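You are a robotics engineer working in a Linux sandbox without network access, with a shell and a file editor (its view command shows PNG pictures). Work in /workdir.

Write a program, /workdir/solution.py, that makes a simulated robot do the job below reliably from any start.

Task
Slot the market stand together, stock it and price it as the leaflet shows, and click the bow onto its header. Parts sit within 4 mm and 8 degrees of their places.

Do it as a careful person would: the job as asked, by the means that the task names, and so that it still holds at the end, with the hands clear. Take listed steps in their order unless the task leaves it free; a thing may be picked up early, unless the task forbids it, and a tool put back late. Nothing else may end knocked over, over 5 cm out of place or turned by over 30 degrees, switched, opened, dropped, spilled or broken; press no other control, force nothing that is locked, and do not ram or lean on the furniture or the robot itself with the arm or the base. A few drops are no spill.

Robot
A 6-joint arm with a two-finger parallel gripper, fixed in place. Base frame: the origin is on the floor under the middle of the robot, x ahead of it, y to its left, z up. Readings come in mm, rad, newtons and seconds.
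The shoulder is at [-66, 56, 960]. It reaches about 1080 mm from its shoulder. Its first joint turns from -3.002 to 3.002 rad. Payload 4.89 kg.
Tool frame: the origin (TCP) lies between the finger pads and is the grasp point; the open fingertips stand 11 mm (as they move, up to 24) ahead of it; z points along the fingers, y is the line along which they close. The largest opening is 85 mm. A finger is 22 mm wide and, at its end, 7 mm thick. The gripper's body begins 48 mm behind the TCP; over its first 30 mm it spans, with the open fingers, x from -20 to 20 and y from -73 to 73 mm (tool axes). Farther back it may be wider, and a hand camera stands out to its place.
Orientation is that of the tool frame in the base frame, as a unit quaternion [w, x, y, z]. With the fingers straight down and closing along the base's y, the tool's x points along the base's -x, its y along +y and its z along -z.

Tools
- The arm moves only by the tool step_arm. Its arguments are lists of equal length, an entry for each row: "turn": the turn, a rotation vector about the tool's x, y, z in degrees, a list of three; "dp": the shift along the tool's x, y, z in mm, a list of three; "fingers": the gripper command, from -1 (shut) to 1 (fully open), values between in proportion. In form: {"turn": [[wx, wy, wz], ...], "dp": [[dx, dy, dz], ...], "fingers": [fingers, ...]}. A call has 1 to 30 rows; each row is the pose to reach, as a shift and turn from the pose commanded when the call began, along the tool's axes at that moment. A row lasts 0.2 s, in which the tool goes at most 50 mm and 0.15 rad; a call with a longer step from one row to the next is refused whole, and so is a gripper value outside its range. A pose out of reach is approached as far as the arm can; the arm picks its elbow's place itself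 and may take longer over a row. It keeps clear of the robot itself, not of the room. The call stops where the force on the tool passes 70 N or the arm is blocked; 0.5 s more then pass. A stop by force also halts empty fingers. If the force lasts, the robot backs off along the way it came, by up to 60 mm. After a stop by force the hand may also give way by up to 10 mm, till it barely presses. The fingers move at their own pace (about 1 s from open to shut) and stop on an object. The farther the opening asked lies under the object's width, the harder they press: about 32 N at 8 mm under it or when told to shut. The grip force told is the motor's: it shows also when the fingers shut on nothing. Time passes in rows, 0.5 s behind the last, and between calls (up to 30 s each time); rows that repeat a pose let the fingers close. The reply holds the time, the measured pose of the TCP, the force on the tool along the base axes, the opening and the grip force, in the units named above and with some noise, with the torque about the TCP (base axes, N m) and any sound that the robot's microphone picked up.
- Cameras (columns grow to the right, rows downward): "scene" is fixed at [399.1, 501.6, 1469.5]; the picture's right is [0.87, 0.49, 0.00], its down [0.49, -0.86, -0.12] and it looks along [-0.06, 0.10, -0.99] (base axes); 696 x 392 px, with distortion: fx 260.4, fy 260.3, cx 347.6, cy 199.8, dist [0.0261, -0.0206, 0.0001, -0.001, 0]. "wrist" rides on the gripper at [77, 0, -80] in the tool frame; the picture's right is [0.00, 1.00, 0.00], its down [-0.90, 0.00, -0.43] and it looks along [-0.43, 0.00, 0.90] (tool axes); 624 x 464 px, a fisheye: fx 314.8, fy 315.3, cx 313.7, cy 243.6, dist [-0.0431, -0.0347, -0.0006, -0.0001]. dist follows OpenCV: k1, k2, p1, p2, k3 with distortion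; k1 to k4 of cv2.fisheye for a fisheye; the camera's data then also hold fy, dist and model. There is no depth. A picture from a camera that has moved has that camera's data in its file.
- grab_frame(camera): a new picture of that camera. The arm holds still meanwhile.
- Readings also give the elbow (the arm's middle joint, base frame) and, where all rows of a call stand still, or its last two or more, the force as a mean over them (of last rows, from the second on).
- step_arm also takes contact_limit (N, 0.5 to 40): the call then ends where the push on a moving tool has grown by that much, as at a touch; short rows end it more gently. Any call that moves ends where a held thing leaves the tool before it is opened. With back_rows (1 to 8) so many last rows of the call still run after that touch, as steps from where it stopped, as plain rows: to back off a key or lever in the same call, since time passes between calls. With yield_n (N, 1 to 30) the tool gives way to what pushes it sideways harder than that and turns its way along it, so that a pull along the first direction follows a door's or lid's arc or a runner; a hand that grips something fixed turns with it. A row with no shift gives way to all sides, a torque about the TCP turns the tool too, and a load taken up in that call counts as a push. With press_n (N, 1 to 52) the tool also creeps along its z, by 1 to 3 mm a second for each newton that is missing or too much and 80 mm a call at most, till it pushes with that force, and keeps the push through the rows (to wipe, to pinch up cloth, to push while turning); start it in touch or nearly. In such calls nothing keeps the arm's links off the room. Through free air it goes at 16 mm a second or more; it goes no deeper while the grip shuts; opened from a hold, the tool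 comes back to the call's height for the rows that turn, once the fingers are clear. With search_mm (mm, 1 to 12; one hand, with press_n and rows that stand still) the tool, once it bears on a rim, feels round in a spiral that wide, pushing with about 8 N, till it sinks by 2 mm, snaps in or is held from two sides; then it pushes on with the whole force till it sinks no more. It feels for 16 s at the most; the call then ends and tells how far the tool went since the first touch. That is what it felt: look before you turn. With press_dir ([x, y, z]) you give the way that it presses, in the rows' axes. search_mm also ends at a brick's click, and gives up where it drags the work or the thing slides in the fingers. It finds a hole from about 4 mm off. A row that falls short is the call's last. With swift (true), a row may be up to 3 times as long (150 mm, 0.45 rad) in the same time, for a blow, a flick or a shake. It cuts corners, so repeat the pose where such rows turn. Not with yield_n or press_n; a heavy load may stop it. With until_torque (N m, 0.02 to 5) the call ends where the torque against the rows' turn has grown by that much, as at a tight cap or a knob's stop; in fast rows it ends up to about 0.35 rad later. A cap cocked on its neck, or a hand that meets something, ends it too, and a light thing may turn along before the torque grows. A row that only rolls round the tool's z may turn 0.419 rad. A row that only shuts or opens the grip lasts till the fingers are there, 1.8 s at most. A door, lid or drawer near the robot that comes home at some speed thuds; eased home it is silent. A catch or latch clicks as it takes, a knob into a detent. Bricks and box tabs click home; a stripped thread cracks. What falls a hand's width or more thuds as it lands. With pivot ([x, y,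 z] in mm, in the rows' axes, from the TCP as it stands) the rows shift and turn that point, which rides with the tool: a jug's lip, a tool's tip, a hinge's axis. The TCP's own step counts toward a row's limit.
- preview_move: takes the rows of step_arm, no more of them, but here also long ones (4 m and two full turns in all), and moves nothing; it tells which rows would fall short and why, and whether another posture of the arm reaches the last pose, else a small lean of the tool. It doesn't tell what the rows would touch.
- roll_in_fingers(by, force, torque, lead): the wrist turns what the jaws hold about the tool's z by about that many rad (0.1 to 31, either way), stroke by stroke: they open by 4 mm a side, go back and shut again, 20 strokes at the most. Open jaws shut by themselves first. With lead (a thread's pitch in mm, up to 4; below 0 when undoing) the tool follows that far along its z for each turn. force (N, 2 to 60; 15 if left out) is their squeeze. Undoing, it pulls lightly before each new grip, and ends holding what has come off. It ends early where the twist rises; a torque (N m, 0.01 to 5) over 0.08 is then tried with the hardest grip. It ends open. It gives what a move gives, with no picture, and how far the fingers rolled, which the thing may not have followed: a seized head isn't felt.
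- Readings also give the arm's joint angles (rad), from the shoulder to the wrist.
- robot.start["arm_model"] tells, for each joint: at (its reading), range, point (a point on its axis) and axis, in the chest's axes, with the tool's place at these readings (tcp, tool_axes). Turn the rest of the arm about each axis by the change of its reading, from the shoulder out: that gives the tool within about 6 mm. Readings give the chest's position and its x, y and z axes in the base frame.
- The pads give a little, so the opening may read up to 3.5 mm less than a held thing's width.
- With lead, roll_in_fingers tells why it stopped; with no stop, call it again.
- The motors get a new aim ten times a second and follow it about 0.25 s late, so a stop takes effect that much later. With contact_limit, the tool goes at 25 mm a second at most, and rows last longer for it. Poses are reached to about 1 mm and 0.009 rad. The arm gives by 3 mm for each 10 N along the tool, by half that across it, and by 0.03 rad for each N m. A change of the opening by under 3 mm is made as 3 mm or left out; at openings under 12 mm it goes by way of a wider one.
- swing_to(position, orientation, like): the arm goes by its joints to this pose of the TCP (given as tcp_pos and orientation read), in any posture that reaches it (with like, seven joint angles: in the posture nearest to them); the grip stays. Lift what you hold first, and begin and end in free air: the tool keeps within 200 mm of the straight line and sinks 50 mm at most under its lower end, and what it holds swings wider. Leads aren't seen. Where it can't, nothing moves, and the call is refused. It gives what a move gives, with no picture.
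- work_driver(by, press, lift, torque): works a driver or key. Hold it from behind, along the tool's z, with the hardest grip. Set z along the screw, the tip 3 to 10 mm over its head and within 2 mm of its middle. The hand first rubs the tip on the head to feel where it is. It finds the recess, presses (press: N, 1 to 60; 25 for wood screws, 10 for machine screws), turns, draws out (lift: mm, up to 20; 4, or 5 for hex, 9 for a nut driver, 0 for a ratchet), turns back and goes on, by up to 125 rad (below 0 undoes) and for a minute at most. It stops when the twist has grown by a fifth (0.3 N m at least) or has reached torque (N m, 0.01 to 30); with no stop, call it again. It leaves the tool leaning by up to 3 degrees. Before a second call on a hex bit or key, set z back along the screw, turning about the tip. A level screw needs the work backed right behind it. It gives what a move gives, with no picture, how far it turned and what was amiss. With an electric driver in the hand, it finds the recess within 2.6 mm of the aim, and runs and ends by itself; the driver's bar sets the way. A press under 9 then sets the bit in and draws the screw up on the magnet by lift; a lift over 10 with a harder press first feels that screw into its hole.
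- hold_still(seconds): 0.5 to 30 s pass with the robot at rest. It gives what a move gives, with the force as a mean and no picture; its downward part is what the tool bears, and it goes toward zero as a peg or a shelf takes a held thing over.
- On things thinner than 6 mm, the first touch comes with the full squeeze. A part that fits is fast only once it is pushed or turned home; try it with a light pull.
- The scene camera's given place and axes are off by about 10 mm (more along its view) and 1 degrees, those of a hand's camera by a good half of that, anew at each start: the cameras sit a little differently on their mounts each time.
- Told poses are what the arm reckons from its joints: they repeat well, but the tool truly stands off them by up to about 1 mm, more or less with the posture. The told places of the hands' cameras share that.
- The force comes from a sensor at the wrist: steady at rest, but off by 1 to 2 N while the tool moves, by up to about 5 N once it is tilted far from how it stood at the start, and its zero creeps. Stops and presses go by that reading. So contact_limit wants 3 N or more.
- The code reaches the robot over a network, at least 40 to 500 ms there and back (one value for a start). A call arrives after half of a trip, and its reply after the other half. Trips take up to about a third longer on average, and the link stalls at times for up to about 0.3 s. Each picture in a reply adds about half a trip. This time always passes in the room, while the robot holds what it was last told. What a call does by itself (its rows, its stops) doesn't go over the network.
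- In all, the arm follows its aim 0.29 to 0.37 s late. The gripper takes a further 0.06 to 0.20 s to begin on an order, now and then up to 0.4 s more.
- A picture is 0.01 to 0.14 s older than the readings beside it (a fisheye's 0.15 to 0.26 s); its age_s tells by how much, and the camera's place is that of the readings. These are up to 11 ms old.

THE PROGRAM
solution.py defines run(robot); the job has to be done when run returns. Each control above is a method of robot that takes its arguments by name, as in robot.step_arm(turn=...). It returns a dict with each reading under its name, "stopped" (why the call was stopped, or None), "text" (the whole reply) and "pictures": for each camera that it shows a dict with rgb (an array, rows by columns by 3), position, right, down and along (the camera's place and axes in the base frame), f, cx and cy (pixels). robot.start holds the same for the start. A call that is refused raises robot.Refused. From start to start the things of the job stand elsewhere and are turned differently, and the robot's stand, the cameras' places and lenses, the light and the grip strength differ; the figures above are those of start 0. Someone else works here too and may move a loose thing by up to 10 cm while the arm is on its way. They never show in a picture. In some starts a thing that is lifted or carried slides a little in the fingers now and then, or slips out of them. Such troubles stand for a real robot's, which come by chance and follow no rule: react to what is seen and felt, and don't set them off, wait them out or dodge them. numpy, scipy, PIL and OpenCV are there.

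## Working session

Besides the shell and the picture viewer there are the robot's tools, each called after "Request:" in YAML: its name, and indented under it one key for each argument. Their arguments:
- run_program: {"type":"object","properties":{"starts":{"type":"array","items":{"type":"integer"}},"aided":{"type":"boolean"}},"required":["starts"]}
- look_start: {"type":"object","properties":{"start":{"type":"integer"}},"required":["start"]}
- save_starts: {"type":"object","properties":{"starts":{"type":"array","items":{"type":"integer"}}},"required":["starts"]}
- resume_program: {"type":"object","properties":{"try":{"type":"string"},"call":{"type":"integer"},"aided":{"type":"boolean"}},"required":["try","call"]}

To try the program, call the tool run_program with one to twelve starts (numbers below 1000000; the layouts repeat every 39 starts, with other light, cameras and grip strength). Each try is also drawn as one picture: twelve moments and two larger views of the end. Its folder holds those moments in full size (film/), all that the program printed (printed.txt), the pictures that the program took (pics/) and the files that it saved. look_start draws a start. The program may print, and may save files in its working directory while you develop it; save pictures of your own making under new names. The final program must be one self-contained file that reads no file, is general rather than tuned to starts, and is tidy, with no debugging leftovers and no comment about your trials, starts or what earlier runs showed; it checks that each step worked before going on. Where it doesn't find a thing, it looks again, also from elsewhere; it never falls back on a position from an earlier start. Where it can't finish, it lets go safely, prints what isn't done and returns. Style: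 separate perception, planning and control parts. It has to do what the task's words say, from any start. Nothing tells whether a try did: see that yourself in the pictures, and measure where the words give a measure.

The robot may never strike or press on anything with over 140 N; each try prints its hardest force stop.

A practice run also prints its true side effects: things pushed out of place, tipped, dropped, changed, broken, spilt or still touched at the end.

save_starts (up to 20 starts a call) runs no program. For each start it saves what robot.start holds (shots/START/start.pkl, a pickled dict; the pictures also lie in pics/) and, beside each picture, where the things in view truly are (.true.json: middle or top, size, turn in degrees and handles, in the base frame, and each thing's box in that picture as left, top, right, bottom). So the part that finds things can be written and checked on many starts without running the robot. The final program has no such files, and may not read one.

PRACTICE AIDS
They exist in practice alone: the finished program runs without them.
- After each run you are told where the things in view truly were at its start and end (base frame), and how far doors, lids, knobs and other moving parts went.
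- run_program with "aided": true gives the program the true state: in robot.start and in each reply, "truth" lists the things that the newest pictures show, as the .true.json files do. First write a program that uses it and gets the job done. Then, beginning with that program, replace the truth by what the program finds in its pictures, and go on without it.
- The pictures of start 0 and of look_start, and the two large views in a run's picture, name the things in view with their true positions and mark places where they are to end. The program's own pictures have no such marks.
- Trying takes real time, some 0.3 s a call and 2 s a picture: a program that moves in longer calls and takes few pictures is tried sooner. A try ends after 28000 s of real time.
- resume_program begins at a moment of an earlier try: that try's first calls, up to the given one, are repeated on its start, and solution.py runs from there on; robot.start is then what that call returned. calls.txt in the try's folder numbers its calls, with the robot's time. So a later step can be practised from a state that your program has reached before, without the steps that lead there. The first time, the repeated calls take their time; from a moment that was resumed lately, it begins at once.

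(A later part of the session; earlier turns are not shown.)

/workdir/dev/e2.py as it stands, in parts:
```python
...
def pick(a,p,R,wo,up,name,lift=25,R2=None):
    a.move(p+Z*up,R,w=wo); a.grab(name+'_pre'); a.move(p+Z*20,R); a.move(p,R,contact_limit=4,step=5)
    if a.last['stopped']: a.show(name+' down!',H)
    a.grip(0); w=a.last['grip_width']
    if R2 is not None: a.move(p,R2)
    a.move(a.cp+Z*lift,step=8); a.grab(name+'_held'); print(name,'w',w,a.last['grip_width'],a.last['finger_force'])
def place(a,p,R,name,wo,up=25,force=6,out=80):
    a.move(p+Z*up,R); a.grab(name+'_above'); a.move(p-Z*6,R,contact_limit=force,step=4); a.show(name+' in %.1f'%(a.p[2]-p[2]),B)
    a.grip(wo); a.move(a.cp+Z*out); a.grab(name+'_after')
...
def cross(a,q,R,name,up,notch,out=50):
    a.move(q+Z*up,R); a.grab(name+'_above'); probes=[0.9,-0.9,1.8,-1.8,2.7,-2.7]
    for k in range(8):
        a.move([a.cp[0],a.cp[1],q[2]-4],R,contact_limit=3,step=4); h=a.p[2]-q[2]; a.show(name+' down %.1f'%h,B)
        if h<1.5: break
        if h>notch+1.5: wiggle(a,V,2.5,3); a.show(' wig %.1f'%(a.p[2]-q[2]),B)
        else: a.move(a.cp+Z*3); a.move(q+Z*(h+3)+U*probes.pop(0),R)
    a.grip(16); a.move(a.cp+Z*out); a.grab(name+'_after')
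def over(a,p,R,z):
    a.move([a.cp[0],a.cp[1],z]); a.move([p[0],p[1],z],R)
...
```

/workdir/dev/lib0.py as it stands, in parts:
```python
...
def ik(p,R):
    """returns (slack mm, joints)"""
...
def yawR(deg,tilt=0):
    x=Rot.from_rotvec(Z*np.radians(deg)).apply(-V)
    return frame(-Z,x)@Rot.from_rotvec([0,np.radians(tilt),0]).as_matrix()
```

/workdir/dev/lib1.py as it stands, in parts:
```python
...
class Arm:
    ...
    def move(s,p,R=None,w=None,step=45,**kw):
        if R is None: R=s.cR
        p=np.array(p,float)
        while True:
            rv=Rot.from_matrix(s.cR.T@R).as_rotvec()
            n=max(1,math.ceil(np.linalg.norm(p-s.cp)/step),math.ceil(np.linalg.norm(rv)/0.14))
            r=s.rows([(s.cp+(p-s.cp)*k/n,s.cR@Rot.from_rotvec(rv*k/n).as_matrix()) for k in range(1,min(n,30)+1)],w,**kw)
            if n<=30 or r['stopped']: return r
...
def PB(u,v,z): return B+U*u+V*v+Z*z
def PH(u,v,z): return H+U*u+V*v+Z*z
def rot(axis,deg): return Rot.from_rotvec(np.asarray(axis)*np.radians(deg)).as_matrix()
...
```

```bash
cd /workdir && ls && ls runs dev && cat dev/lib0.py dev/lib1.py dev/e2.py
```

```text
dev
pics
runs
shots
solution.py
start0
view
dev:
cal0.py
e1.py
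e2.py
lib0.py
lib1.py
m16.npy
reach.py
t1.py
vw.py

runs:
002_start1
004_start16
005_start16
006_start16
007_start16
008_start16
009_start16
010_start16
011_start16
012_start16
013_start16
014_start16
import numpy as np, cv2, pickle, json, math
from scipy.spatial.transform import Rotation as Rot
U=np.array([1,-1,0])/2**.5; V=np.array([1,1,0])/2**.5; Z=np.array([0,0,1.])
def quat_R(q): return Rot.from_quat([q[1],q[2],q[3],q[0]]).as_matrix()
def R_quat(R):
    q=Rot.from_matrix(R).as_quat(); return [float(q[3]),float(q[0]),float(q[1]),float(q[2])]
def unit(v): v=np.asarray(v,float); return v/np.linalg.norm(v)
def frame(z,x):
    z=unit(z); x=unit(np.asarray(x,float)-z*(np.asarray(x,float)@z)); return np.column_stack([x,np.cross(z,x),z])
CAMP=np.array([77,0,-80.]); CAMR=np.column_stack([[0,1,0],unit([-0.903,0,-0.4296]),unit([-0.4296,0,0.903])])
class Arm:
    def __init__(s,robot):
        s.r=robot; s.last=robot.start; s.sync(); s.f=1.0; s.n=0
    def sync(s):
        s.p=np.array(s.last['tcp_pos'],float); s.R=quat_R(s.last['orientation'])
    def rows(s,poses,f=None,**kw):
        if f is None: f=s.f
        turn=[np.degrees(Rot.from_matrix(s.R.T@R).as_rotvec()).tolist() for p,R in poses]
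        dp=[(s.R.T@(p-s.p)).tolist() for p,R in poses]
        s.last=s.r.step_arm(turn=turn,dp=dp,fingers=[f]*len(poses),**kw); s.f=f
        if s.last['stopped']:
            print('STOP',s.last['stopped']); s.sync()
        else:
            s.p,s.R=np.array(poses[-1][0],float),poses[-1][1]
            if np.linalg.norm(s.p-s.last['tcp_pos'])>15:
                print('SHORT',s.p,s.last['text']); raise RuntimeError('short')
        return s.last
    def move(s,p,R=None,f=None,step=45,**kw):
        if R is None: R=s.R
        p=np.array(p,float); rv=Rot.from_matrix(s.R.T@R).as_rotvec()
        n=max(1,math.ceil(np.linalg.norm(p-s.p)/step),math.ceil(np.linalg.norm(rv)/0.14))
        poses=[(s.p+(p-s.p)*k/n,s.R@Rot.from_rotvec(rv*k/n).as_matrix()) for k in range(1,n+1)]
        for i in range(0,n,30):
            r=s.rows(poses[i:i+30],f,**kw)
            if r['stopped']: break
        return r
    def cam_pose(s,eye,target,up=-Z):
        a=unit(np.array(target)-eye); d=unit(-up+a*(up@a)); C=np.column_stack([np.cross(d,a),d,a])
        R=C@CAMR.T
        return eye-R@CAMP,R
    def grab(s,name,cam='wrist'):
        r=s.r.grab_frame(camera=cam); pickle.dump(r,open(name+'.pkl','wb'))
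        cv2.imwrite(name+'.png',r['pictures'][cam]['rgb'][:,:,::-1]); return r
def truth(r,name): return [t for t in r['truth'] if name in t['name']] if isinstance(r['truth'],list) else [t for t in r['truth']['things'] if name in t['name']]
def ik(p,R):
    """returns (slack mm, joints)"""
    z=R[:,2]; W=np.asarray(p)-242.1*z-np.array([60,0,960.])
    j1=math.atan2(W[1],W[0])-math.asin(min(1,134/np.hypot(W[0],W[1])))
    e=np.array([math.cos(j1),math.sin(j1),0]); l=np.array([-e[1],e[0],0])
    j6=math.acos(np.clip(z@l,-1,1)); pit=math.atan2(-z@e,-z[2])
    d=e*math.cos(pit)-Z*math.sin(pit); Q=W-100*d; r,h=Q@e,Q[2]; D=math.hypot(r,h)
    j4=math.acos(np.clip((D*D-425**2-392**2)/(2*425*392),-1,1)); j2=math.atan2(r,h)-math.atan2(392*math.sin(j4),425+392*math.cos(j4))
    j7=math.atan2(np.cross(-d,R[:,0])@z,-d@R[:,0])
    return 816.8-D,np.array([j1,j2,0,j4,j2+j4-pit,j6,j7])
def yawR(deg,tilt=0):
    x=Rot.from_rotvec(Z*np.radians(deg)).apply(-V)
    return frame(-Z,x)@Rot.from_rotvec([0,np.radians(tilt),0]).as_matrix()
import re
class Arm:
    def __init__(s,robot):
        s.r=robot; s.take(robot.start); s.w=s.last['grip_width']; s.cp,s.cR=s.p,s.R
    def take(s,r):
        s.last=r; s.p=np.array(r['tcp_pos'],float); s.R=quat_R(r['orientation']); return r
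    def rows(s,poses,w=None,**kw):
        if w is not None: s.w=w
        turn=[np.degrees(Rot.from_matrix(s.cR.T@R).as_rotvec()).tolist() for p,R in poses]
        dp=[(s.cR.T@(p-s.cp)).tolist() for p,R in poses]
        r=s.take(s.r.step_arm(turn=turn,dp=dp,fingers=[float(np.clip(s.w/42.5-1,-1,1))]*len(poses),**kw))
        if 'out of reach' in r['text']: print(r['text']); raise RuntimeError('short')
        if r['stopped'] or 'press_n' in kw: s.cp,s.cR=s.p,s.R
        else:
            p,R=poses[-1]; s.cp=p+0.2*(s.p-p); s.cR=R@Rot.from_rotvec(0.2*Rot.from_matrix(R.T@s.R).as_rotvec()).as_matrix()
        return r
    def move(s,p,R=None,w=None,step=45,**kw):
        if R is None: R=s.cR
        p=np.array(p,float)
        while True:
            rv=Rot.from_matrix(s.cR.T@R).as_rotvec()
            n=max(1,math.ceil(np.linalg.norm(p-s.cp)/step),math.ceil(np.linalg.norm(rv)/0.14))
            r=s.rows([(s.cp+(p-s.cp)*k/n,s.cR@Rot.from_rotvec(rv*k/n).as_matrix()) for k in range(1,min(n,30)+1)],w,**kw)
            if n<=30 or r['stopped']: return r
    def grip(s,w,n=1,**kw): return s.rows([(s.cp,s.cR)]*n,w,**kw)
    def show(s,tag,o=np.zeros(3)):
        r=s.last; T=np.array([U,V,Z]); np.set_printoptions(suppress=True)
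        ex=[l[:150] for l in r['text'].split('\n') if not re.match('time|tcp_pos|orient|wrist_force|moment|grip_w|finger_f|joint|elbow|chest|mean f',l)]
        ex=['CONTACT' if 'changed by as much' in l else l for l in ex]
        print(tag,'p',(T@(s.p-o)).round(1),'F',(T@r.get('mean force',r['wrist_force'])).round(1),'M',(T@r['moment']).round(2),'w',r['grip_width'],r['finger_force'],ex or '')
    def cam_pose(s,eye,target,up=-Z):
        a=unit(np.array(target)-eye); d=unit(-up+a*(up@a)); C=np.column_stack([np.cross(d,a),d,a])
        R=C@CAMR.T
        return eye-R@CAMP,R
    def grab(s,name,cam='wrist'):
        r=s.r.grab_frame(camera=cam); r['pose']=(s.p,s.R,s.last['grip_width']); pickle.dump(r,open(name+'.pkl','wb')); return r
B=np.array([398,661,0.]); H=np.array([733,564,0.])
def PB(u,v,z): return B+U*u+V*v+Z*z
def PH(u,v,z): return H+U*u+V*v+Z*z
def rot(axis,deg): return Rot.from_rotvec(np.asarray(axis)*np.radians(deg)).as_matrix()
def tr(r,name): return [(t['centre'],t['yaw'],t['tilt']) for t in r['truth'] if name in t['name']]
def tip(w): return math.sqrt(57.1**2-(w/2-5.2)**2)-32.7
def pick(a,p,R,wo,up,name,lift=25,R2=None):
    a.move(p+Z*up,R,w=wo); a.grab(name+'_pre'); a.move(p+Z*20,R); a.move(p,R,contact_limit=4,step=5)
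    if a.last['stopped']: a.show(name+' down!',H)
    a.grip(0); w=a.last['grip_width']
    if R2 is not None: a.move(p,R2)
    a.move(a.cp+Z*lift,step=8); a.grab(name+'_held'); print(name,'w',w,a.last['grip_width'],a.last['finger_force'])
def place(a,p,R,name,wo,up=25,force=6,out=80):
    a.move(p+Z*up,R); a.grab(name+'_above'); a.move(p-Z*6,R,contact_limit=force,step=4); a.show(name+' in %.1f'%(a.p[2]-p[2]),B)
    a.grip(wo); a.move(a.cp+Z*out); a.grab(name+'_after')
def wiggle(a,axis,amp,force,n=1):
    p,R=a.cp.copy(),a.cR
    offs=[0,.5,1,.5,0,-.5,-1,-.5]*n+[0]
    a.rows([(p+axis*amp*o,R) for o in offs],press_n=force,press_dir=(R.T@-Z).tolist())
def cross(a,q,R,name,up,notch,out=50):
    a.move(q+Z*up,R); a.grab(name+'_above'); probes=[0.9,-0.9,1.8,-1.8,2.7,-2.7]
    for k in range(8):
        a.move([a.cp[0],a.cp[1],q[2]-4],R,contact_limit=3,step=4); h=a.p[2]-q[2]; a.show(name+' down %.1f'%h,B)
        if h<1.5: break
        if h>notch+1.5: wiggle(a,V,2.5,3); a.show(' wig %.1f'%(a.p[2]-q[2]),B)
        else: a.move(a.cp+Z*3); a.move(q+Z*(h+3)+U*probes.pop(0),R)
    a.grip(16); a.move(a.cp+Z*out); a.grab(name+'_after')
def over(a,p,R,z):
    a.move([a.cp[0],a.cp[1],z]); a.move([p[0],p[1],z],R)
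def sides(a):
    R=yawR(0); a.move([a.p[0],a.p[1],1100])
    for k,(u0,u1) in enumerate(((-128.5,-112),(-92,112))):
        p=PH(u0,-171.5,856); over(a,p,R,1050); pick(a,p,R,20,60,'side%d'%k)
        q=PB(u1,-0.5,855+8.5); over(a,q-Z*8.5,R,1010); place(a,q-Z*8.5,R,'side%d'%k,20,up=20,out=150)
def rest(a):
    R=yawR(-90)
    p=PH(-9,-31,806.5); over(a,p,R,1050); pick(a,p,rot(U,7)@R,14,70,'strip')
    q=PB(-9,-105,782+38); over(a,q,R,1030) ; cross(a,q,R,'strip',35,8)
    for k,c in enumerate(([251,930],[192,869],[133,808])):
        R1=rot(Z,0.8)@R
        p=np.array(c+[797.]); R2=rot(U,7)@R1 if k==0 else R1
        if k==0: p=p-V*1.6
        over(a,p-V*60,R1,1030); pick(a,p,R2,66,70,'shelf%d'%k)
        q=PB(0,-64.6+61.7*k,810+35*k+21); a.move(a.cp-V*100*(k==0)+Z*50,R); over(a,q-V*40,R,1030); place(a,q,R,'shelf%d'%k,66,up=20)
    R=yawR(50)
    for k,(v,h,order) in enumerate(((-215,14,(1,2,0)),(-149,28,(2,0,1)),(-83,32,(0,1,2)))):
        for j,i in enumerate(order):
            p=PH(-40+62*i,v,768+h+tip(40)); over(a,p,R,1050 if k else 1000); pick(a,p,R,52,70,'good%d%d'%(k,j))
            q=PB(-78.7+52.5*j,-64.6+61.7*k,824+35*k-10+h+tip(40)); over(a,PB(200,-100,0),R,1000); over(a,q,R,1020); place(a,q,R,'good%d%d'%(k,j),46,up=15,out=70)
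    R=yawR(-90)
    for k,u in enumerate((11.6,69,-46)):
        p=PH(u,-272,816-14+tip(2)); over(a,p,R,1040); pick(a,p,R,14,70,'card%d'%k)
        q=PB(78.5,-64.6+61.7*k-8,824+35*k-10+34+tip(2)); over(a,PB(200,-100,0),R,1020); over(a,q,R,1020); place(a,q,R,'card%d'%k,14,up=15,out=70,force=3)
def top(a):
    R=yawR(-90,0); R=rot(V,20)@R
    p=PH(-60,0,818)-R[:,2]*12; over(a,p-V*50,R,1060); pick(a,p,R,16,50,'header')
    q=PB(-60,102.6,1011.5)-R[:,2]*12; a.move(a.cp-V*60+Z*50); over(a,q-V*20,R,1120-20); cross(a,q,R,'header',41,12,40)
    R1=rot(Z,90)@R
    p=PH(124,-251,768+52)-R1[:,2]*12; a.move(a.cp-V*150+Z*20); over(a,p,R1,1100); pick(a,p,R1,50,70,'bow')
    q=PB(0,102.6,1005.5+52)-R[:,2]*12; over(a,q-V*100,R,1120); a.move(q+Z*25); a.grab('bow_above')
    for f in (4,10,20):
        a.move(q-Z*15,R,contact_limit=f,step=3); a.show('bow %.1f'%(a.p[2]-q[2]),B)
    a.grab('bow_in'); a.move(a.cp+Z*6,contact_limit=4,step=2); a.show('pull %.1f'%(a.p[2]-q[2]),B); a.move(q,contact_limit=4,step=2)
    a.grip(50); a.move(a.cp+Z*50); a.move(PB(0,-150,1120))
    p,R=a.cam_pose(PB(0,-250,1080),PB(0,20,900)); a.move(p,R); a.grab('end')
def run(robot):
    a=Arm(robot)
    if robot.start['time']<1: sides(a)
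    rest(a); top(a)
```

```bash
cd /workdir && cat dev/vw.py dev/cal0.py && cat shots/16/pics/*scene*.true.json | head -c 5000; ls shots/16/pics
```

```text
import sys,pickle,numpy as np,cv2
def unit(v): v=np.asarray(v,float); return v/np.linalg.norm(v)
def proj(c,P):
    P=np.asarray(P,float); R=np.array([c['right'],c['down'],c['along']]); q=(P-c['position'])@R.T
    r=np.hypot(q[...,0],q[...,1]); d=c['dist']
    if c['model']=='fisheye':
        th=np.arctan2(r,q[...,2]); t2=th*th; td=th*(1+t2*(d[0]+t2*(d[1]+t2*(d[2]+t2*d[3])))); k=td/np.maximum(r,1e-9)
        x=q[...,0]*k; y=q[...,1]*k
    else:
        x=q[...,0]/q[...,2]; y=q[...,1]/q[...,2]; r2=x*x+y*y; k=1+r2*(d[0]+r2*(d[1]+r2*d[4]))
        x,y=x*k+2*d[2]*x*y+d[3]*(r2+2*x*x),y*k+d[2]*(r2+2*y*y)+2*d[3]*x*y
    return np.stack([c['f']*x+c['cx'],c['fy']*y+c['cy']],-1)
def ortho(c,o,ex,ey,xr,yr,s,grid=0):
    xs=np.arange(xr[0],xr[1],1/s); ys=np.arange(yr[1],yr[0],-1/s)
    P=np.asarray(o)+xs[None,:,None]*np.asarray(ex)+ys[:,None,None]*np.asarray(ey)
    m=proj(c,P).astype(np.float32)
    im=cv2.remap(np.ascontiguousarray(c['rgb'][:,:,::-1]),m[...,0],m[...,1],cv2.INTER_CUBIC)
    if grid:
        ov=im.copy()
        for x in range(int(np.ceil(xr[0]/grid))*grid,int(xr[1]),grid):
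            X=int(round((x-xr[0])*s)); cv2.line(ov,(X,0),(X,im.shape[0]),(255,255,0),1); cv2.putText(im,str(x),(X+2,12),0,.4,(0,255,0),1);cv2.putText(ov,str(x),(X+2,12),0,.4,(0,255,0),1)
        for y in range(int(np.ceil(yr[0]/grid))*grid,int(yr[1]),grid):
            Y=int(round((yr[1]-y)*s)); cv2.line(ov,(0,Y),(im.shape[1],Y),(255,255,0),1); cv2.putText(im,str(y),(2,Y-2),0,.4,(0,255,0),1);cv2.putText(ov,str(y),(2,Y-2),0,.4,(0,255,0),1)
        im=cv2.addWeighted(im,.7,ov,.3,0)
    return im
def load(p,cam='wrist'): return pickle.load(open(p,'rb'))['pictures'][cam]
def pin(c,half=0.6,n=900,rot=True):
    sg=-1 if rot else 1
    return ortho(c,c['position']+c['along']*100,sg*c['right'],-sg*c['down'],(-100*half,100*half),(-100*half*.85,100*half*.85),n/(200*half))
U=np.array([1,-1,0])/2**.5; V=np.array([1,1,0])/2**.5; Z=np.array([0,0,1.])
import sys; sys.path.insert(0,'dev')
from vw import *
from scipy.optimize import least_squares
from scipy.spatial.transform import Rotation as Rot
from scipy.ndimage import map_coordinates, gaussian_filter1d
import glob
def corr(c,m):
    c=dict(c); R=np.array([c['right'],c['down'],c['along']]); u,s,vt=np.linalg.svd(R); R=u@vt
    c['position']=c['position']+m[3:]@R
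    R=Rot.from_rotvec(m[:3]*1e-2).as_matrix().T@R
    c['right'],c['down'],c['along']=R; return c
def rays(c,px):
    x=(px[...,0]-c['cx'])/c['f']; y=(px[...,1]-c['cy'])/c['fy']; td=np.hypot(x,y); th=td.copy(); d=c['dist']
    for i in range(20):
        t2=th*th; th=td/(1+t2*(d[0]+t2*(d[1]+t2*(d[2]+t2*d[3]))))
    k=np.sin(th)/np.maximum(td,1e-9)
    return np.stack([x*k,y*k,np.cos(th)],-1)@np.array([c['right'],c['down'],c['along']])
if __name__=='__main__':
    fs=sorted(glob.glob('runs/006_start16/b*.pkl')+glob.glob('runs/007_start16/[spw]*.pkl')+glob.glob('runs/005_start16/*.pkl'))
    C=[load(f) for f in fs]; sift=cv2.SIFT_create(contrastThreshold=0.02,enable_precise_upscale=True); K=[]
    for c in C:
        g=cv2.cvtColor(c['rgb'],cv2.COLOR_RGB2GRAY); m=np.zeros_like(g); cv2.circle(m,(314,244),270,255,-1); m[290:,:240]=0; m[290:,390:]=0; m[425:]=0
        k,d=sift.detectAndCompute(g,m); K.append((np.array([p.pt for p in k]),d))
    M=[]; bf=cv2.BFMatcher()
    def epi(m,i,j,a,b):
        ci,cj=corr(C[i],m),corr(C[j],m); ra,rb=rays(ci,a),rays(cj,b); t=cj['position']-ci['position']
        na,nb=np.cross(t,ra),np.cross(t,rb); return np.sum(na*rb,1)/np.sqrt(np.sum(na*na+nb*nb,1))*315
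    for i in range(len(C)):
        for j in range(i):
            mm=[a for a,b in bf.knnMatch(K[i][1],K[j][1],k=2) if a.distance<.65*b.distance]
            if len(mm)<10: continue
            a=K[i][0][[x.queryIdx for x in mm]]; b=K[j][0][[x.trainIdx for x in mm]]
            ok=abs(epi(np.zeros(6),i,j,a,b))<15
            if ok.sum()>8: M.append((i,j,a[ok],b[ok]))
    m=np.zeros(8)
    f=lambda m: np.concatenate([epi(m[:6],i,j,a+m[6:]*0,b+m[6:]*0) for i,j,a,b in M])
    for sc in (3,1,.5): r=least_squares(f,m,loss='cauchy',f_scale=sc); m=r.x; print(m.round(2),np.median(abs(r.fun)),len(r.fun))
    np.save('dev/m16.npy',m[:6])
{"time_s": 0.0, "things": [{"name": "plywood stand base", "centre": [398.0, 661.0, 769.0], "size": [270.0, 232.0, 18.0], "yaw": -45.0, "tilt": 0, "foot_top_z": [760.0, 778.0], "box": [290, 136, 400, 231]}, {"name": "stepped side", "centre": [522.0, 534.0, 884.0], "size": [6.0, 227.0, 231.0], "yaw": -45.0, "tilt": 0, "foot_top_z": [768.0, 999.0], "box": [416, 114, 452, 230]}, {"name": "stepped side", "centre": [548.0, 508.0, 884.0], "size": [6.0, 227.0, 231.0], "yaw": -45.0, "tilt": 0, "foot_top_z": [768.0, 999.0], "box": [431, 113, 474, 230]}, {"name": "pink header board", "centre": [733.0, 564.0, 799.0], "size": [256.0, 6.0, 62.0], "yaw": -45.0, "tilt": 0, "foot_top_z": [768.0, 830.0], "box": [416, 104, 537, 117]}, {"name": "teal name strip", "centre": [713.0, 543.0, 781.0], "size": [256.0, 6.0, 26.0], "yaw": -45.0, "tilt": 0, "foot_top_z": [768.0, 794.0], "box": [416, 121, 526, 128]}, {"name": "white stand shelf", "centre": [133.0, 808.0, 783.0], "size": [256.0, 56.0, 14.0], "yaw": -44.0, "tilt": 0, "foot_top_z": [776.0, 790.0], "box": [174, 207, 282, 233]}, {"name": "pink bath fizzer", "centre": [597.0, 396.0, 790.0], "size": [40.0, 40.0, 44.0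], "yaw": -45.0, "tilt": 0, "foot_top_z": [768.0, 812.0], "box": [468, 192, 491, 209]}, {"name": "blue bath fizzer", "centre": [641.0, 352.0, 790.0], "size": [40.0, 40.0, 44.0], "yaw": -45.0, "tilt": 0, "foot_top_z": [768.0, 812.0], "box": [494, 192, 517, 209]}, {"name": "yellow bath fizzer", "centre": [553.0, 440.0, 790.0], "size": [40.0, 40.0, 44.0], "yaw": -45.0, "tilt": 0, "foot_top_z": [768.0, 812.0], "box": [444, 193, 465, 209]}, {"name": "yellow price card", "centre": [550.0, 364.0, 792.0], "size": [44.0, 2.0, 48.0], "yaw": -45.0, "tilt": 3, "foot_top_z": [768.0, 816.0], "box": [466, 222, 491, 225]}, {"name": "white stand shelf", "centre": [192.0, 869.0, 783.0], "size": [256.0, 56.0, 14.0], "yaw": -44.0, "tilt": 0, "foot_top_z": [776.0, 790.0], "box": [172, 172, 280, 199]}, {"name": "green votive candle", "centre": [687.0, 399.0, 793.0], "size": [40.0, 40.0, 50.0], "yaw": -45.0, "tilt": 0, "foot_top_z": [768.0, 818.0], "box": [495, 164, 522, 182]}, {"name": "orange votive candle", "centre": [600.0, 486.0, 793.0], "size": [40.0, 40.0, 50.0], "yaw": -45.0, "tilt": 0, "foot_top_z": [768.0, 818.0], "box": [444, 165, 468, 182]}, {"name": "purple votive candle", "centre": [643.0, 443.0, 793.0], "size": [40.0, 40.0, 50.0], "yaw": -45.0, "tilt": 0, "foot_top_z": [768.0, 818.0], "box": [469, 164, 495, 182]}, {"name": "green price card", "centre": [591.0, 323.0, 792.0], "size": [44.0, 2.0, 48.0], "yaw": -45.0, "tilt": 3, "foot_top_z": [768.0, 816.0], "box": [488, 222, 516, 224]}, {"name": "white stand shelf", "centre": [251.0, 930.0, 783.0], "size": [256.0, 56.0, 14.0], "yaw": -44.0, "tilt": 0, "foot_top_z": [776.0, 790.0], "box": [169, 137, 278, 164]}]}000_scene.json
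000_scene.png
000_scene.true.json
000_wrist.json
000_wrist.png
000_wrist.true.json
```

View /workdir/start0/pics/000_scene.png

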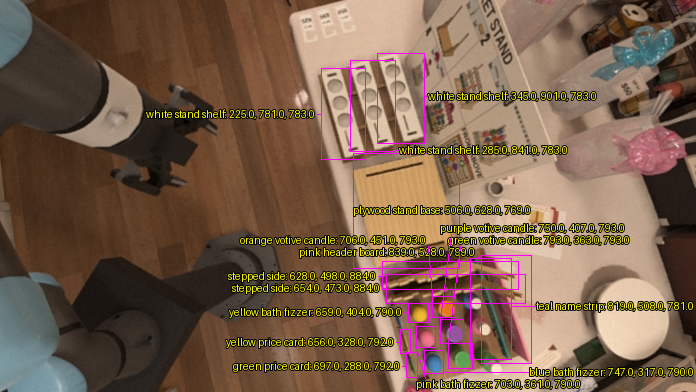

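```bash
cd /workdir && ls runs/014_start16 runs/014_start16/film && cat runs/014_start16/calls.txt | tail -30 && cat runs/014_start16/printed.txt | head -30; ls runs/005_start16 runs/006_start16 runs/007_start16 runs/009_start16
```

```text
runs/014_start16:
calls.txt
film
film.png
pics
printed.txt
solution.py
strip_above.pkl
strip_after.pkl
strip_held.pkl
strip_pre.pkl

runs/014_start16/film:
00_74s.png
01_74s.png
02_80s.png
03_80s.png
04_85s.png
05_85s.png
06_91s.png
07_91s.png
08_96s.png
09_96s.png
10_102s.png
11_102s.png
50 63.8 s step_arm
51 65.9 s step_arm
52 68.0 s step_arm
53 68.9 s step_arm
54 69.8 s step_arm
55 69.8 s grab_frame
56 71.5 s step_arm
57 72.8 s step_arm
58 72.8 s grab_frame
59 74.1 s step_arm
60 75.6 s step_arm
61 76.5 s step_arm
62 79.5 s step_arm
63 81.0 s step_arm
64 81.1 s grab_frame
65 82.2 s step_arm
66 83.9 s step_arm
67 85.2 s step_arm
68 86.6 s step_arm
69 86.7 s grab_frame
70 88.4 s step_arm
71 91.0 s step_arm
72 92.5 s step_arm
73 92.5 s grab_frame
74 95.4 s step_arm
75 96.5 s step_arm
76 97.5 s step_arm
77 97.6 s grab_frame
78 99.1 s step_arm
79 101.5 s step_arm
strip w 6.5 6.1 26.6
strip down 0.3 p [  -9.3 -104.9  820.3] F [ 0.  -0.1  1.5] M [-0.02 -0.11 -0.02] w 6.1 26.5 ['CONTACT']
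time: 101.5
tcp_pos: [220.6, 851.4, 1028.7]
orientation: [0.0, 0.378, 0.926, 0.001]
wrist_force: [-0.2, -0.2, 0.8]
moment: [0.03, -0.02, 0.01]
grip_width: 16.0
finger_force: 0.0
joint angles: [1.229, 1.169, 0.0, 0.023, 1.194, 1.573, 2.005]
elbow: [184.0, 371.0, 1126.0]
out of reach, approached as far as the arm can: row 7 (row 7: joint 3 at its end (1 is at the shoulder); short by 37.0 mm and 0.0 rad)
joints allow a turn about the tool's z of: [1.047, -5.061]
chest position: [-0.1, -0.0, 960.1]
chest axes: [[1.0, 0.0001, 0.0], [-0.0001, 1.0, 0.0], [0.0, 0.0, 1.0]]
Traceback (most recent call last):
  File "solution.py", line 162, in run
    rest(a); top(a)
    ~~~~^^^
  File "solution.py", line 136, in rest
    over(a,p-V*60,R1,1030); pick(a,p,R2,66,70,'shelf%d'%k)
    ~~~~^^^^^^^^^^^^^^^^^^
  File "solution.py", line 122, in over
    a.move([a.cp[0],a.cp[1],z]); a.move([p[0],p[1],z],R)
                                 ~~~~~~^^^^^^^^^^^^^^^^^
  File "solution.py", line 80, in move
runs/005_start16:
calls.txt
film
film.png
leaf0.pkl
leaf0.png
leaf1.pkl
leaf1.png
leaf2.pkl
leaf2.png
leaf3.pkl
leaf3.png
leaf4.pkl
leaf4.png
leaf5.pkl
leaf5.png
leaf6.pkl
leaf6.png
pics
printed.txt
side0.pkl
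side0.png
side1.pkl
side1.png
solution.py
tray0.pkl
tray0.png
tray1.pkl
tray1.png
tray2.pkl
tray2.png
tray3.pkl
tray3.png
tray4.pkl
tray4.png

runs/006_start16:
b0.pkl
b0.png
b1.pkl
b1.png
b2.pkl
b2.png
b3.pkl
b3.png
b4.pkl
b4.png
b5.pkl
b5.png
b6.pkl
b6.png
b7.pkl
b7.png
b8.pkl
b8.png
b9.pkl
b9.png
calls.txt
film
film.png
pics
printed.txt
solution.py

runs/007_start16:
calls.txt
film
film.png
g85.pkl
g85.png
gw85.pkl
gw85.png
p0.pkl
p0.png
p1.pkl
p1.png
p2.pkl
p2.png
pics
printed.txt
s0.pkl
s0.png
s1.pkl
s1.png
s2.pkl
s2.png
s3.pkl
s3.png
solution.py
w0.pkl
w0.png
w1.pkl
w1.png
w2.pkl
w2.png
w3.pkl
w3.png
w4.pkl
w4.png

runs/009_start16:
above0.pkl
above1.pkl
after0.pkl
after1.pkl
calls.txt
film
film.png
flat.pkl
flatw.pkl
held0.pkl
held1.pkl
in0.pkl
in1.pkl
pics
pre0.pkl
pre1.pkl
printed.txt
solution.py
```

```bash
cd /workdir && python - <<'E'
s=open('dev/e2.py').read()
s=s.replace("""    p=PH(-9,-31,806.5); over(a,p,R,1050); pick(a,p,rot(U,7)@R,14,70,'strip')
    q=PB(-9,-105,782+38); over(a,q,R,1030) ; cross(a,q,R,'strip',35,8)
""","""    if a.last['time']<90:
        p=PH(-9,-31,806.5); over(a,p,R,1050); pick(a,p,rot(U,7)@R,14,70,'strip')
        q=PB(-9,-105,782+38); over(a,q,R,1030) ; cross(a,q,R,'strip',35,8)
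""")
s=s.replace("""        over(a,p-V*60,R1,1030); pick(a,p,R2,66,70,'shelf%d'%k)
        q=PB(0,-64.6+61.7*k,810+35*k+21); a.move(a.cp-V*100*(k==0)+Z*50,R); over(a,q-V*40,R,1030); place(a,q,R,'shelf%d'%k,66,up=20)
""","""        over(a,PB(-300,-50,0),R1,1030); a.move(PB(-300,-50,900)); pick(a,p,R2,66,70,'shelf%d'%k)
        q=PB(0,-64.6+61.7*k,810+35*k+21); a.move(a.cp+Z*20); a.move(PB(-300,-50,880),R); over(a,q-V*40,R,1040); place(a,q,R,'shelf%d'%k,66,up=20)
""")
open('dev/e2.py','w').write(s)
E
cat dev/lib0.py dev/lib1.py dev/e2.py > solution.py
```

```text
(no output)
```

Request:
resume_program:
  try: "runs/014_start16"
  call: 77
  aided: true

```text
start 16: the program crashed; ended at 106 s after 4 calls; force stops 0; side effects: none; picture: runs/015_start16/film.png
truly, at the start (base frame, mm): plywood stand base middle [398.0, 661.0, 769.0], turned -45.0 degrees; stepped side middle [522.0, 534.0, 884.0], turned -45.0 degrees; stepped side middle [548.0, 508.0, 884.0], turned -45.0 degrees; pink header board middle [733.0, 564.0, 799.0], turned -45.0 degrees; teal name strip middle [713.0, 543.0, 781.0], turned -45.0 degrees; white stand shelf middle [133.0, 808.0, 783.0], turned -44.0 degrees; pink bath fizzer middle [597.0, 396.0, 790.0], turned -45.0 degrees; blue bath fizzer middle [641.0, 352.0, 790.0], turned -45.0 degrees; yellow bath fizzer middle [553.0, 440.0, 790.0], turned -45.0 degrees; yellow price card middle [550.0, 364.0, 792.0], turned -45.0 degrees; white stand shelf middle [192.0, 869.0, 783.0], turned -44.0 degrees; green votive candle middle [687.0, 399.0, 793.0], turned -45.0 degrees; orange votive candle middle [600.0, 486.0, 793.0], turned -45.0 degrees; purple votive candle middle [643.0, 443.0, 793.0], turned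 -45.0 degrees; green price card middle [591.0, 323.0, 792.0], turned -45.0 degrees; white stand shelf middle [251.0, 930.0, 783.0], turned -44.0 degrees
truly, at the end (base frame, mm): plywood stand base middle [398.0, 661.0, 769.0], turned -45.0 degrees; stepped side middle [318.0, 740.0, 883.0], turned -45.0 degrees; stepped side middle [477.0, 581.0, 883.0], turned -45.0 degrees; pink header board middle [734.0, 564.0, 799.0], turned -45.0 degrees; teal name strip middle [324.0, 587.0, 794.0], turned -45.0 degrees; white stand shelf middle [133.0, 808.0, 783.0], turned -44.0 degrees; pink bath fizzer middle [597.0, 397.0, 790.0], turned -45.0 degrees; blue bath fizzer middle [641.0, 353.0, 790.0], turned -45.0 degrees; yellow bath fizzer middle [553.0, 441.0, 790.0], turned -45.0 degrees; yellow price card middle [551.0, 364.0, 792.0], turned -45.0 degrees; white stand shelf middle [192.0, 869.0, 783.0], turned -44.0 degrees; green votive candle middle [688.0, 400.0, 793.0], turned -45.0 degrees; orange votive candle middle [600.0, 487.0, 793.0], turned -45.0 degrees; purple votive candle middle [644.0, 443.0, 793.0], turned -45.0 degrees; green price card middle [591.0, 324.0, 792.0], turned -45.0 degrees; white stand shelf middle [251.0, 930.0, 783.0], turned -44.0 degrees
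time: 105.6
tcp_pos: [241.9, 919.8, 868.5]
orientation: [0.019, 0.377, 0.924, 0.052]
wrist_force: [-0.7, -0.1, 0.9]
moment: [0.0, -0.09, 0.0]
grip_width: 66.1
finger_force: 0.1
joint angles: [1.244, 1.384, 0.0, 0.031, 1.52, 1.616, 2.016]
elbow: [188.0, 398.2, 1039.1]
out of reach, approached as far as the arm can: row 4 (row 4: joint 3 at its end (1 is at the shoulder); short by 13.0 mm and 0.0 rad)
joints allow a turn about the tool's z of: [1.047, -5.061]
chest position: [-0.1, -0.0, 960.1]
chest axes: [[1.0, -0.0001, 0.0], [0.0001, 1.0, 0.0], [0.0, 0.0, 1.0]]
Traceback (most recent call last):
  File "solution.py", line 163, in run
    rest(a); top(a)
    ~~~~^^^
  File "solution.py", line 137, in rest
    over(a,PB(-300,-50,0),R1,1030); a.move(PB(-300,-50,900)); pick(a,p,R2,66,70,'shelf%d'%k)
                                                              ~~~~^^^^^^^^^^^^^^^^^^^^^^^^^^
  File "solution.py", line 101, in pick
    a.move(p+Z*up,R,w=wo); a.grab(name+'_pre'); a.move(p+Z*20,R); a.move(p,R,contact_limit=4,step=5)
    ~~~~~~^^^^^^^^^^^^^^^
  File "solution.py", line 80, in move
    r=s.rows([(s.cp+(p-s.cp)*k/n,s.cR@Rot.from_rotvec(rv*k/n).as_matrix()) for k in range(1,min(n,30)+1)],w,**kw)
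  File "solution.py", line 69, in rows
    if 'out of reach' in r['text']: print(r['text']); raise RuntimeError('short')
                                                      ^^^^^^^^^^^^^^^^^^^^^^^^^^^
RuntimeError: short
```

```bash
cd /workdir && python - <<'E'
s=open('dev/e2.py').read()
old=s[s.index("        R1=rot(Z,0.8)@R"):s.index("    R=yawR(50)")]
new="""        RT=rot(V,25 if k==0 else 0)@R; R1=rot(Z,0.8)@RT
        p=np.array(c+[797.]); R2=rot(U,3)@R1 if k==0 else R1
        if k==0: p=p-V*.7+Z*4
        if a.cp[2]>1000 or k: over(a,PB(-300,-50,0),R1,1030)
        a.move(PB(-300,-50,900),R1); pick(a,p,R2,66,50,'shelf%d'%k,R2=R1 if k==0 else None)
        q=PB(0,-64.6+61.7*k,810+35*k+21+4*(k==0)); a.move(a.cp+Z*10); a.move(PB(-300,-50,880),RT); over(a,q-V*40,RT,1040); place(a,q,RT,'shelf%d'%k,66,up=20)
"""
s=s.replace(old,new)
open('dev/e2.py','w').write(s)
E
cat dev/lib0.py dev/lib1.py dev/e2.py > solution.py; python - <<'E'
exec(open('/workdir/solution.py').read())
R=rot(U,3)@rot(V,25)@yawR(-90)
for z in (800,850,870): print(ik(np.array([251,930,z]),R))
E
```

```text
(36.908152351007516, array([1.12729718, 1.23065097, 0.        , 0.60560869, 2.03935164,
       1.17856205, 1.94156708]))
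(32.81916602304841, array([1.12729718, 1.18343969, 0.        , 0.57102505, 1.95755671,
       1.17856205, 1.94156708]))
(30.299008488399068, array([1.12729718, 1.16886712, 0.        , 0.54865701, 1.9206161 ,
       1.17856205, 1.94156708]))
```

Request:
resume_program:
  try: "runs/014_start16"
  call: 77
  aided: true

```text
start 16: the program ran to its end; ended at 515 s after 330 calls; force stops 0; side effects: none; picture: runs/016_start16/film.png
truly, at the start (base frame, mm): plywood stand base middle [398.0, 661.0, 769.0], turned -45.0 degrees; stepped side middle [522.0, 534.0, 884.0], turned -45.0 degrees; stepped side middle [548.0, 508.0, 884.0], turned -45.0 degrees; pink header board middle [733.0, 564.0, 799.0], turned -45.0 degrees; teal name strip middle [713.0, 543.0, 781.0], turned -45.0 degrees; white stand shelf middle [133.0, 808.0, 783.0], turned -44.0 degrees; pink bath fizzer middle [597.0, 396.0, 790.0], turned -45.0 degrees; blue bath fizzer middle [641.0, 352.0, 790.0], turned -45.0 degrees; yellow bath fizzer middle [553.0, 440.0, 790.0], turned -45.0 degrees; yellow price card middle [550.0, 364.0, 792.0], turned -45.0 degrees; white stand shelf middle [192.0, 869.0, 783.0], turned -44.0 degrees; green votive candle middle [687.0, 399.0, 793.0], turned -45.0 degrees; orange votive candle middle [600.0, 486.0, 793.0], turned -45.0 degrees; purple votive candle middle [643.0, 443.0, 793.0], turned -45.0 degrees; green price card middle [591.0, 323.0, 792.0], turned -45.0 degrees; white stand shelf middle [251.0, 930.0, 783.0], turned -44.0 degrees
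truly, at the end (base frame, mm): plywood stand base middle [398.0, 661.0, 769.0], turned -45.0 degrees; stepped side middle [318.0, 740.0, 883.0], turned -45.0 degrees; stepped side middle [477.0, 581.0, 883.0], turned -45.0 degrees; pink header board middle [471.0, 734.0, 992.0], turned -45.0 degrees; teal name strip middle [324.0, 587.0, 794.0], turned -45.0 degrees; white stand shelf middle [440.0, 703.0, 885.0], turned -45.0 degrees; pink bath fizzer middle [297.0, 671.0, 835.0], turned -45.0 degrees; blue bath fizzer middle [335.0, 633.0, 835.0], turned -45.0 degrees; yellow bath fizzer middle [371.0, 596.0, 835.0], turned -45.0 degrees; yellow price card middle [402.0, 554.0, 836.0], turned -45.0 degrees; white stand shelf middle [396.0, 660.0, 850.0], turned -45.0 degrees; green votive candle middle [340.0, 715.0, 872.0], turned -45.0 degrees; orange votive candle middle [377.0, 678.0, 872.0], turned -45.0 degrees; purple votive candle middle [415.0, 640.0, 872.0], turned -45.0 degrees; green price card middle [445.0, 598.0, 871.0], turned -45.0 degrees; white stand shelf middle [353.0, 615.0, 815.0], turned -45.0 degrees
shelf0 w 56.2 56.2 27.5
shelf0 in -0.8 p [ -0.3 -64.3 834.2] F [ 0.   0.4 -0.4] M [-0.03  0.01  0.01] w 56.2 27.7 ['CONTACT']
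shelf1 w 55.9 55.9 27.3
shelf1 in -2.0 p [  0.2  -2.6 864. ] F [ 0.3 -0.3  0.4] M [0.03 0.04 0.04] w 55.9 27.8 ['CONTACT']
shelf2 w 55.9 55.9 27.7
shelf2 in -1.7 p [  0.1  59.1 899.3] F [-0.1  0.1  1.4] M [ 0.07 -0.04  0.09] w 55.9 27.6 ['CONTACT']
good00 w 39.9 39.9 27.8
good00 in -1.6 p [-78.9 -64.6 848.8] F [0.1 0.1 1.1] M [0.01 0.01 0.02] w 39.9 27.8 ['CONTACT']
good01 w 39.9 39.9 27.7
good01 in -1.7 p [-25.3 -64.6 848.7] F [-0.7 -0.1  1.6] M [ 0.04 -0.08  0.02] w 39.9 27.6 ['CONTACT']
good02 w 39.9 39.9 27.2
good02 in -0.8 p [ 25.8 -64.8 849.6] F [ 0.1 -0.2  1.3] M [0.08 0.03 0.02] w 39.9 28.0 ['CONTACT']
good10 w 39.5 39.5 27.2
good10 in -2.3 p [-79.1  -3.3 897.1] F [0.5 0.2 0.7] M [-0.04  0.08  0.02] w 39.5 28.0 ['CONTACT']
good11 w 39.5 39.5 27.4
good11 in -1.3 p [-26.6  -3.1 898.1] F [-0.4 -0.6  0.4] M [ 0.15 -0.04  0.03] w 39.5 27.6 ['CONTACT']
good12 w 39.5 39.5 27.4
good12 in -1.8 p [ 26.   -2.6 897.6] F [-0.4  0.8  0.8] M [-0.09 -0.02  0.02] w 39.5 27.5 ['CONTACT']
good20 w 39.9 39.9 27.8
good20 in -1.4 p [-78.7  59.2 937. ] F [-0.1  0.7  1.3] M [-0.06 -0.04  0.02] w 39.9 28.0 ['CONTACT']
good21 w 39.9 39.9 27.7
good21 in -2.1 p [-26.3  58.7 936.3] F [-0.1  0.1  0.6] M [-0.04 -0.06  0.02] w 39.9 27.7 ['CONTACT']
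good22 w 39.9 39.9 27.5
good22 in -1.8 p [ 26.1  59.3 936.6] F [-0.1 -0.4  0.7] M [0.1  0.   0.01] w 39.9 27.9 ['CONTACT']
card0 w 1.9 1.9 21.5
card0 in 5.0 p [ 78.2 -72.5 877.2] F [ 0.4  0.6 -0.3] M [-0.09  0.06  0.  ] w 1.9 21.5 ['CONTACT']
card1 w 1.9 1.9 21.3
card1 in -1.3 p [ 78.8 -11.5 905.9] F [-0.7  0.   0.4] M [ 0.   -0.08  0.03] w 1.9 21.4 ['CONTACT']
card2 w 1.9 1.9 21.8
card2 in -1.7 p [ 78.1  50.5 940.5] F [-0.6 -0.8  1.1] M [ 0.19 -0.01  0.01] w 1.9 22.1 ['CONTACT']
header w 6.1 6.1 26.4
header down -0.2 p [ -55.6  103.1 1022.6] F [-0.7 -0.3  0.7] M [ 0.04 -0.07  0.  ] w 6.1 26.5 ['CONTACT']
bow w 33.4 33.4 27.7
bow 0.8 p [   4.2  103.6 1069.6] F [-0.4 -0.5  1.4] M [ 0.13 -0.1  -0.04] w 33.4 27.9 ['CONTACT']
bow -0.6 p [   4.2  103.4 1068.2] F [ 0.4 -1.1  0.4] M [ 0.13  0.05 -0.05] w 33.4 27.8 ['CONTACT']
bow -0.6 p [   4.5  103.  1068.2] F [-0.4 -0.3  2.1] M [-0.03 -0.    0.  ] w 33.4 27.8 ['CONTACT']
pull 4.7 p [   4.   102.9 1073.5] F [ 0.1 -0.7  0.1] M [ 0.11 -0.01 -0.04] w 33.4 27.5
```

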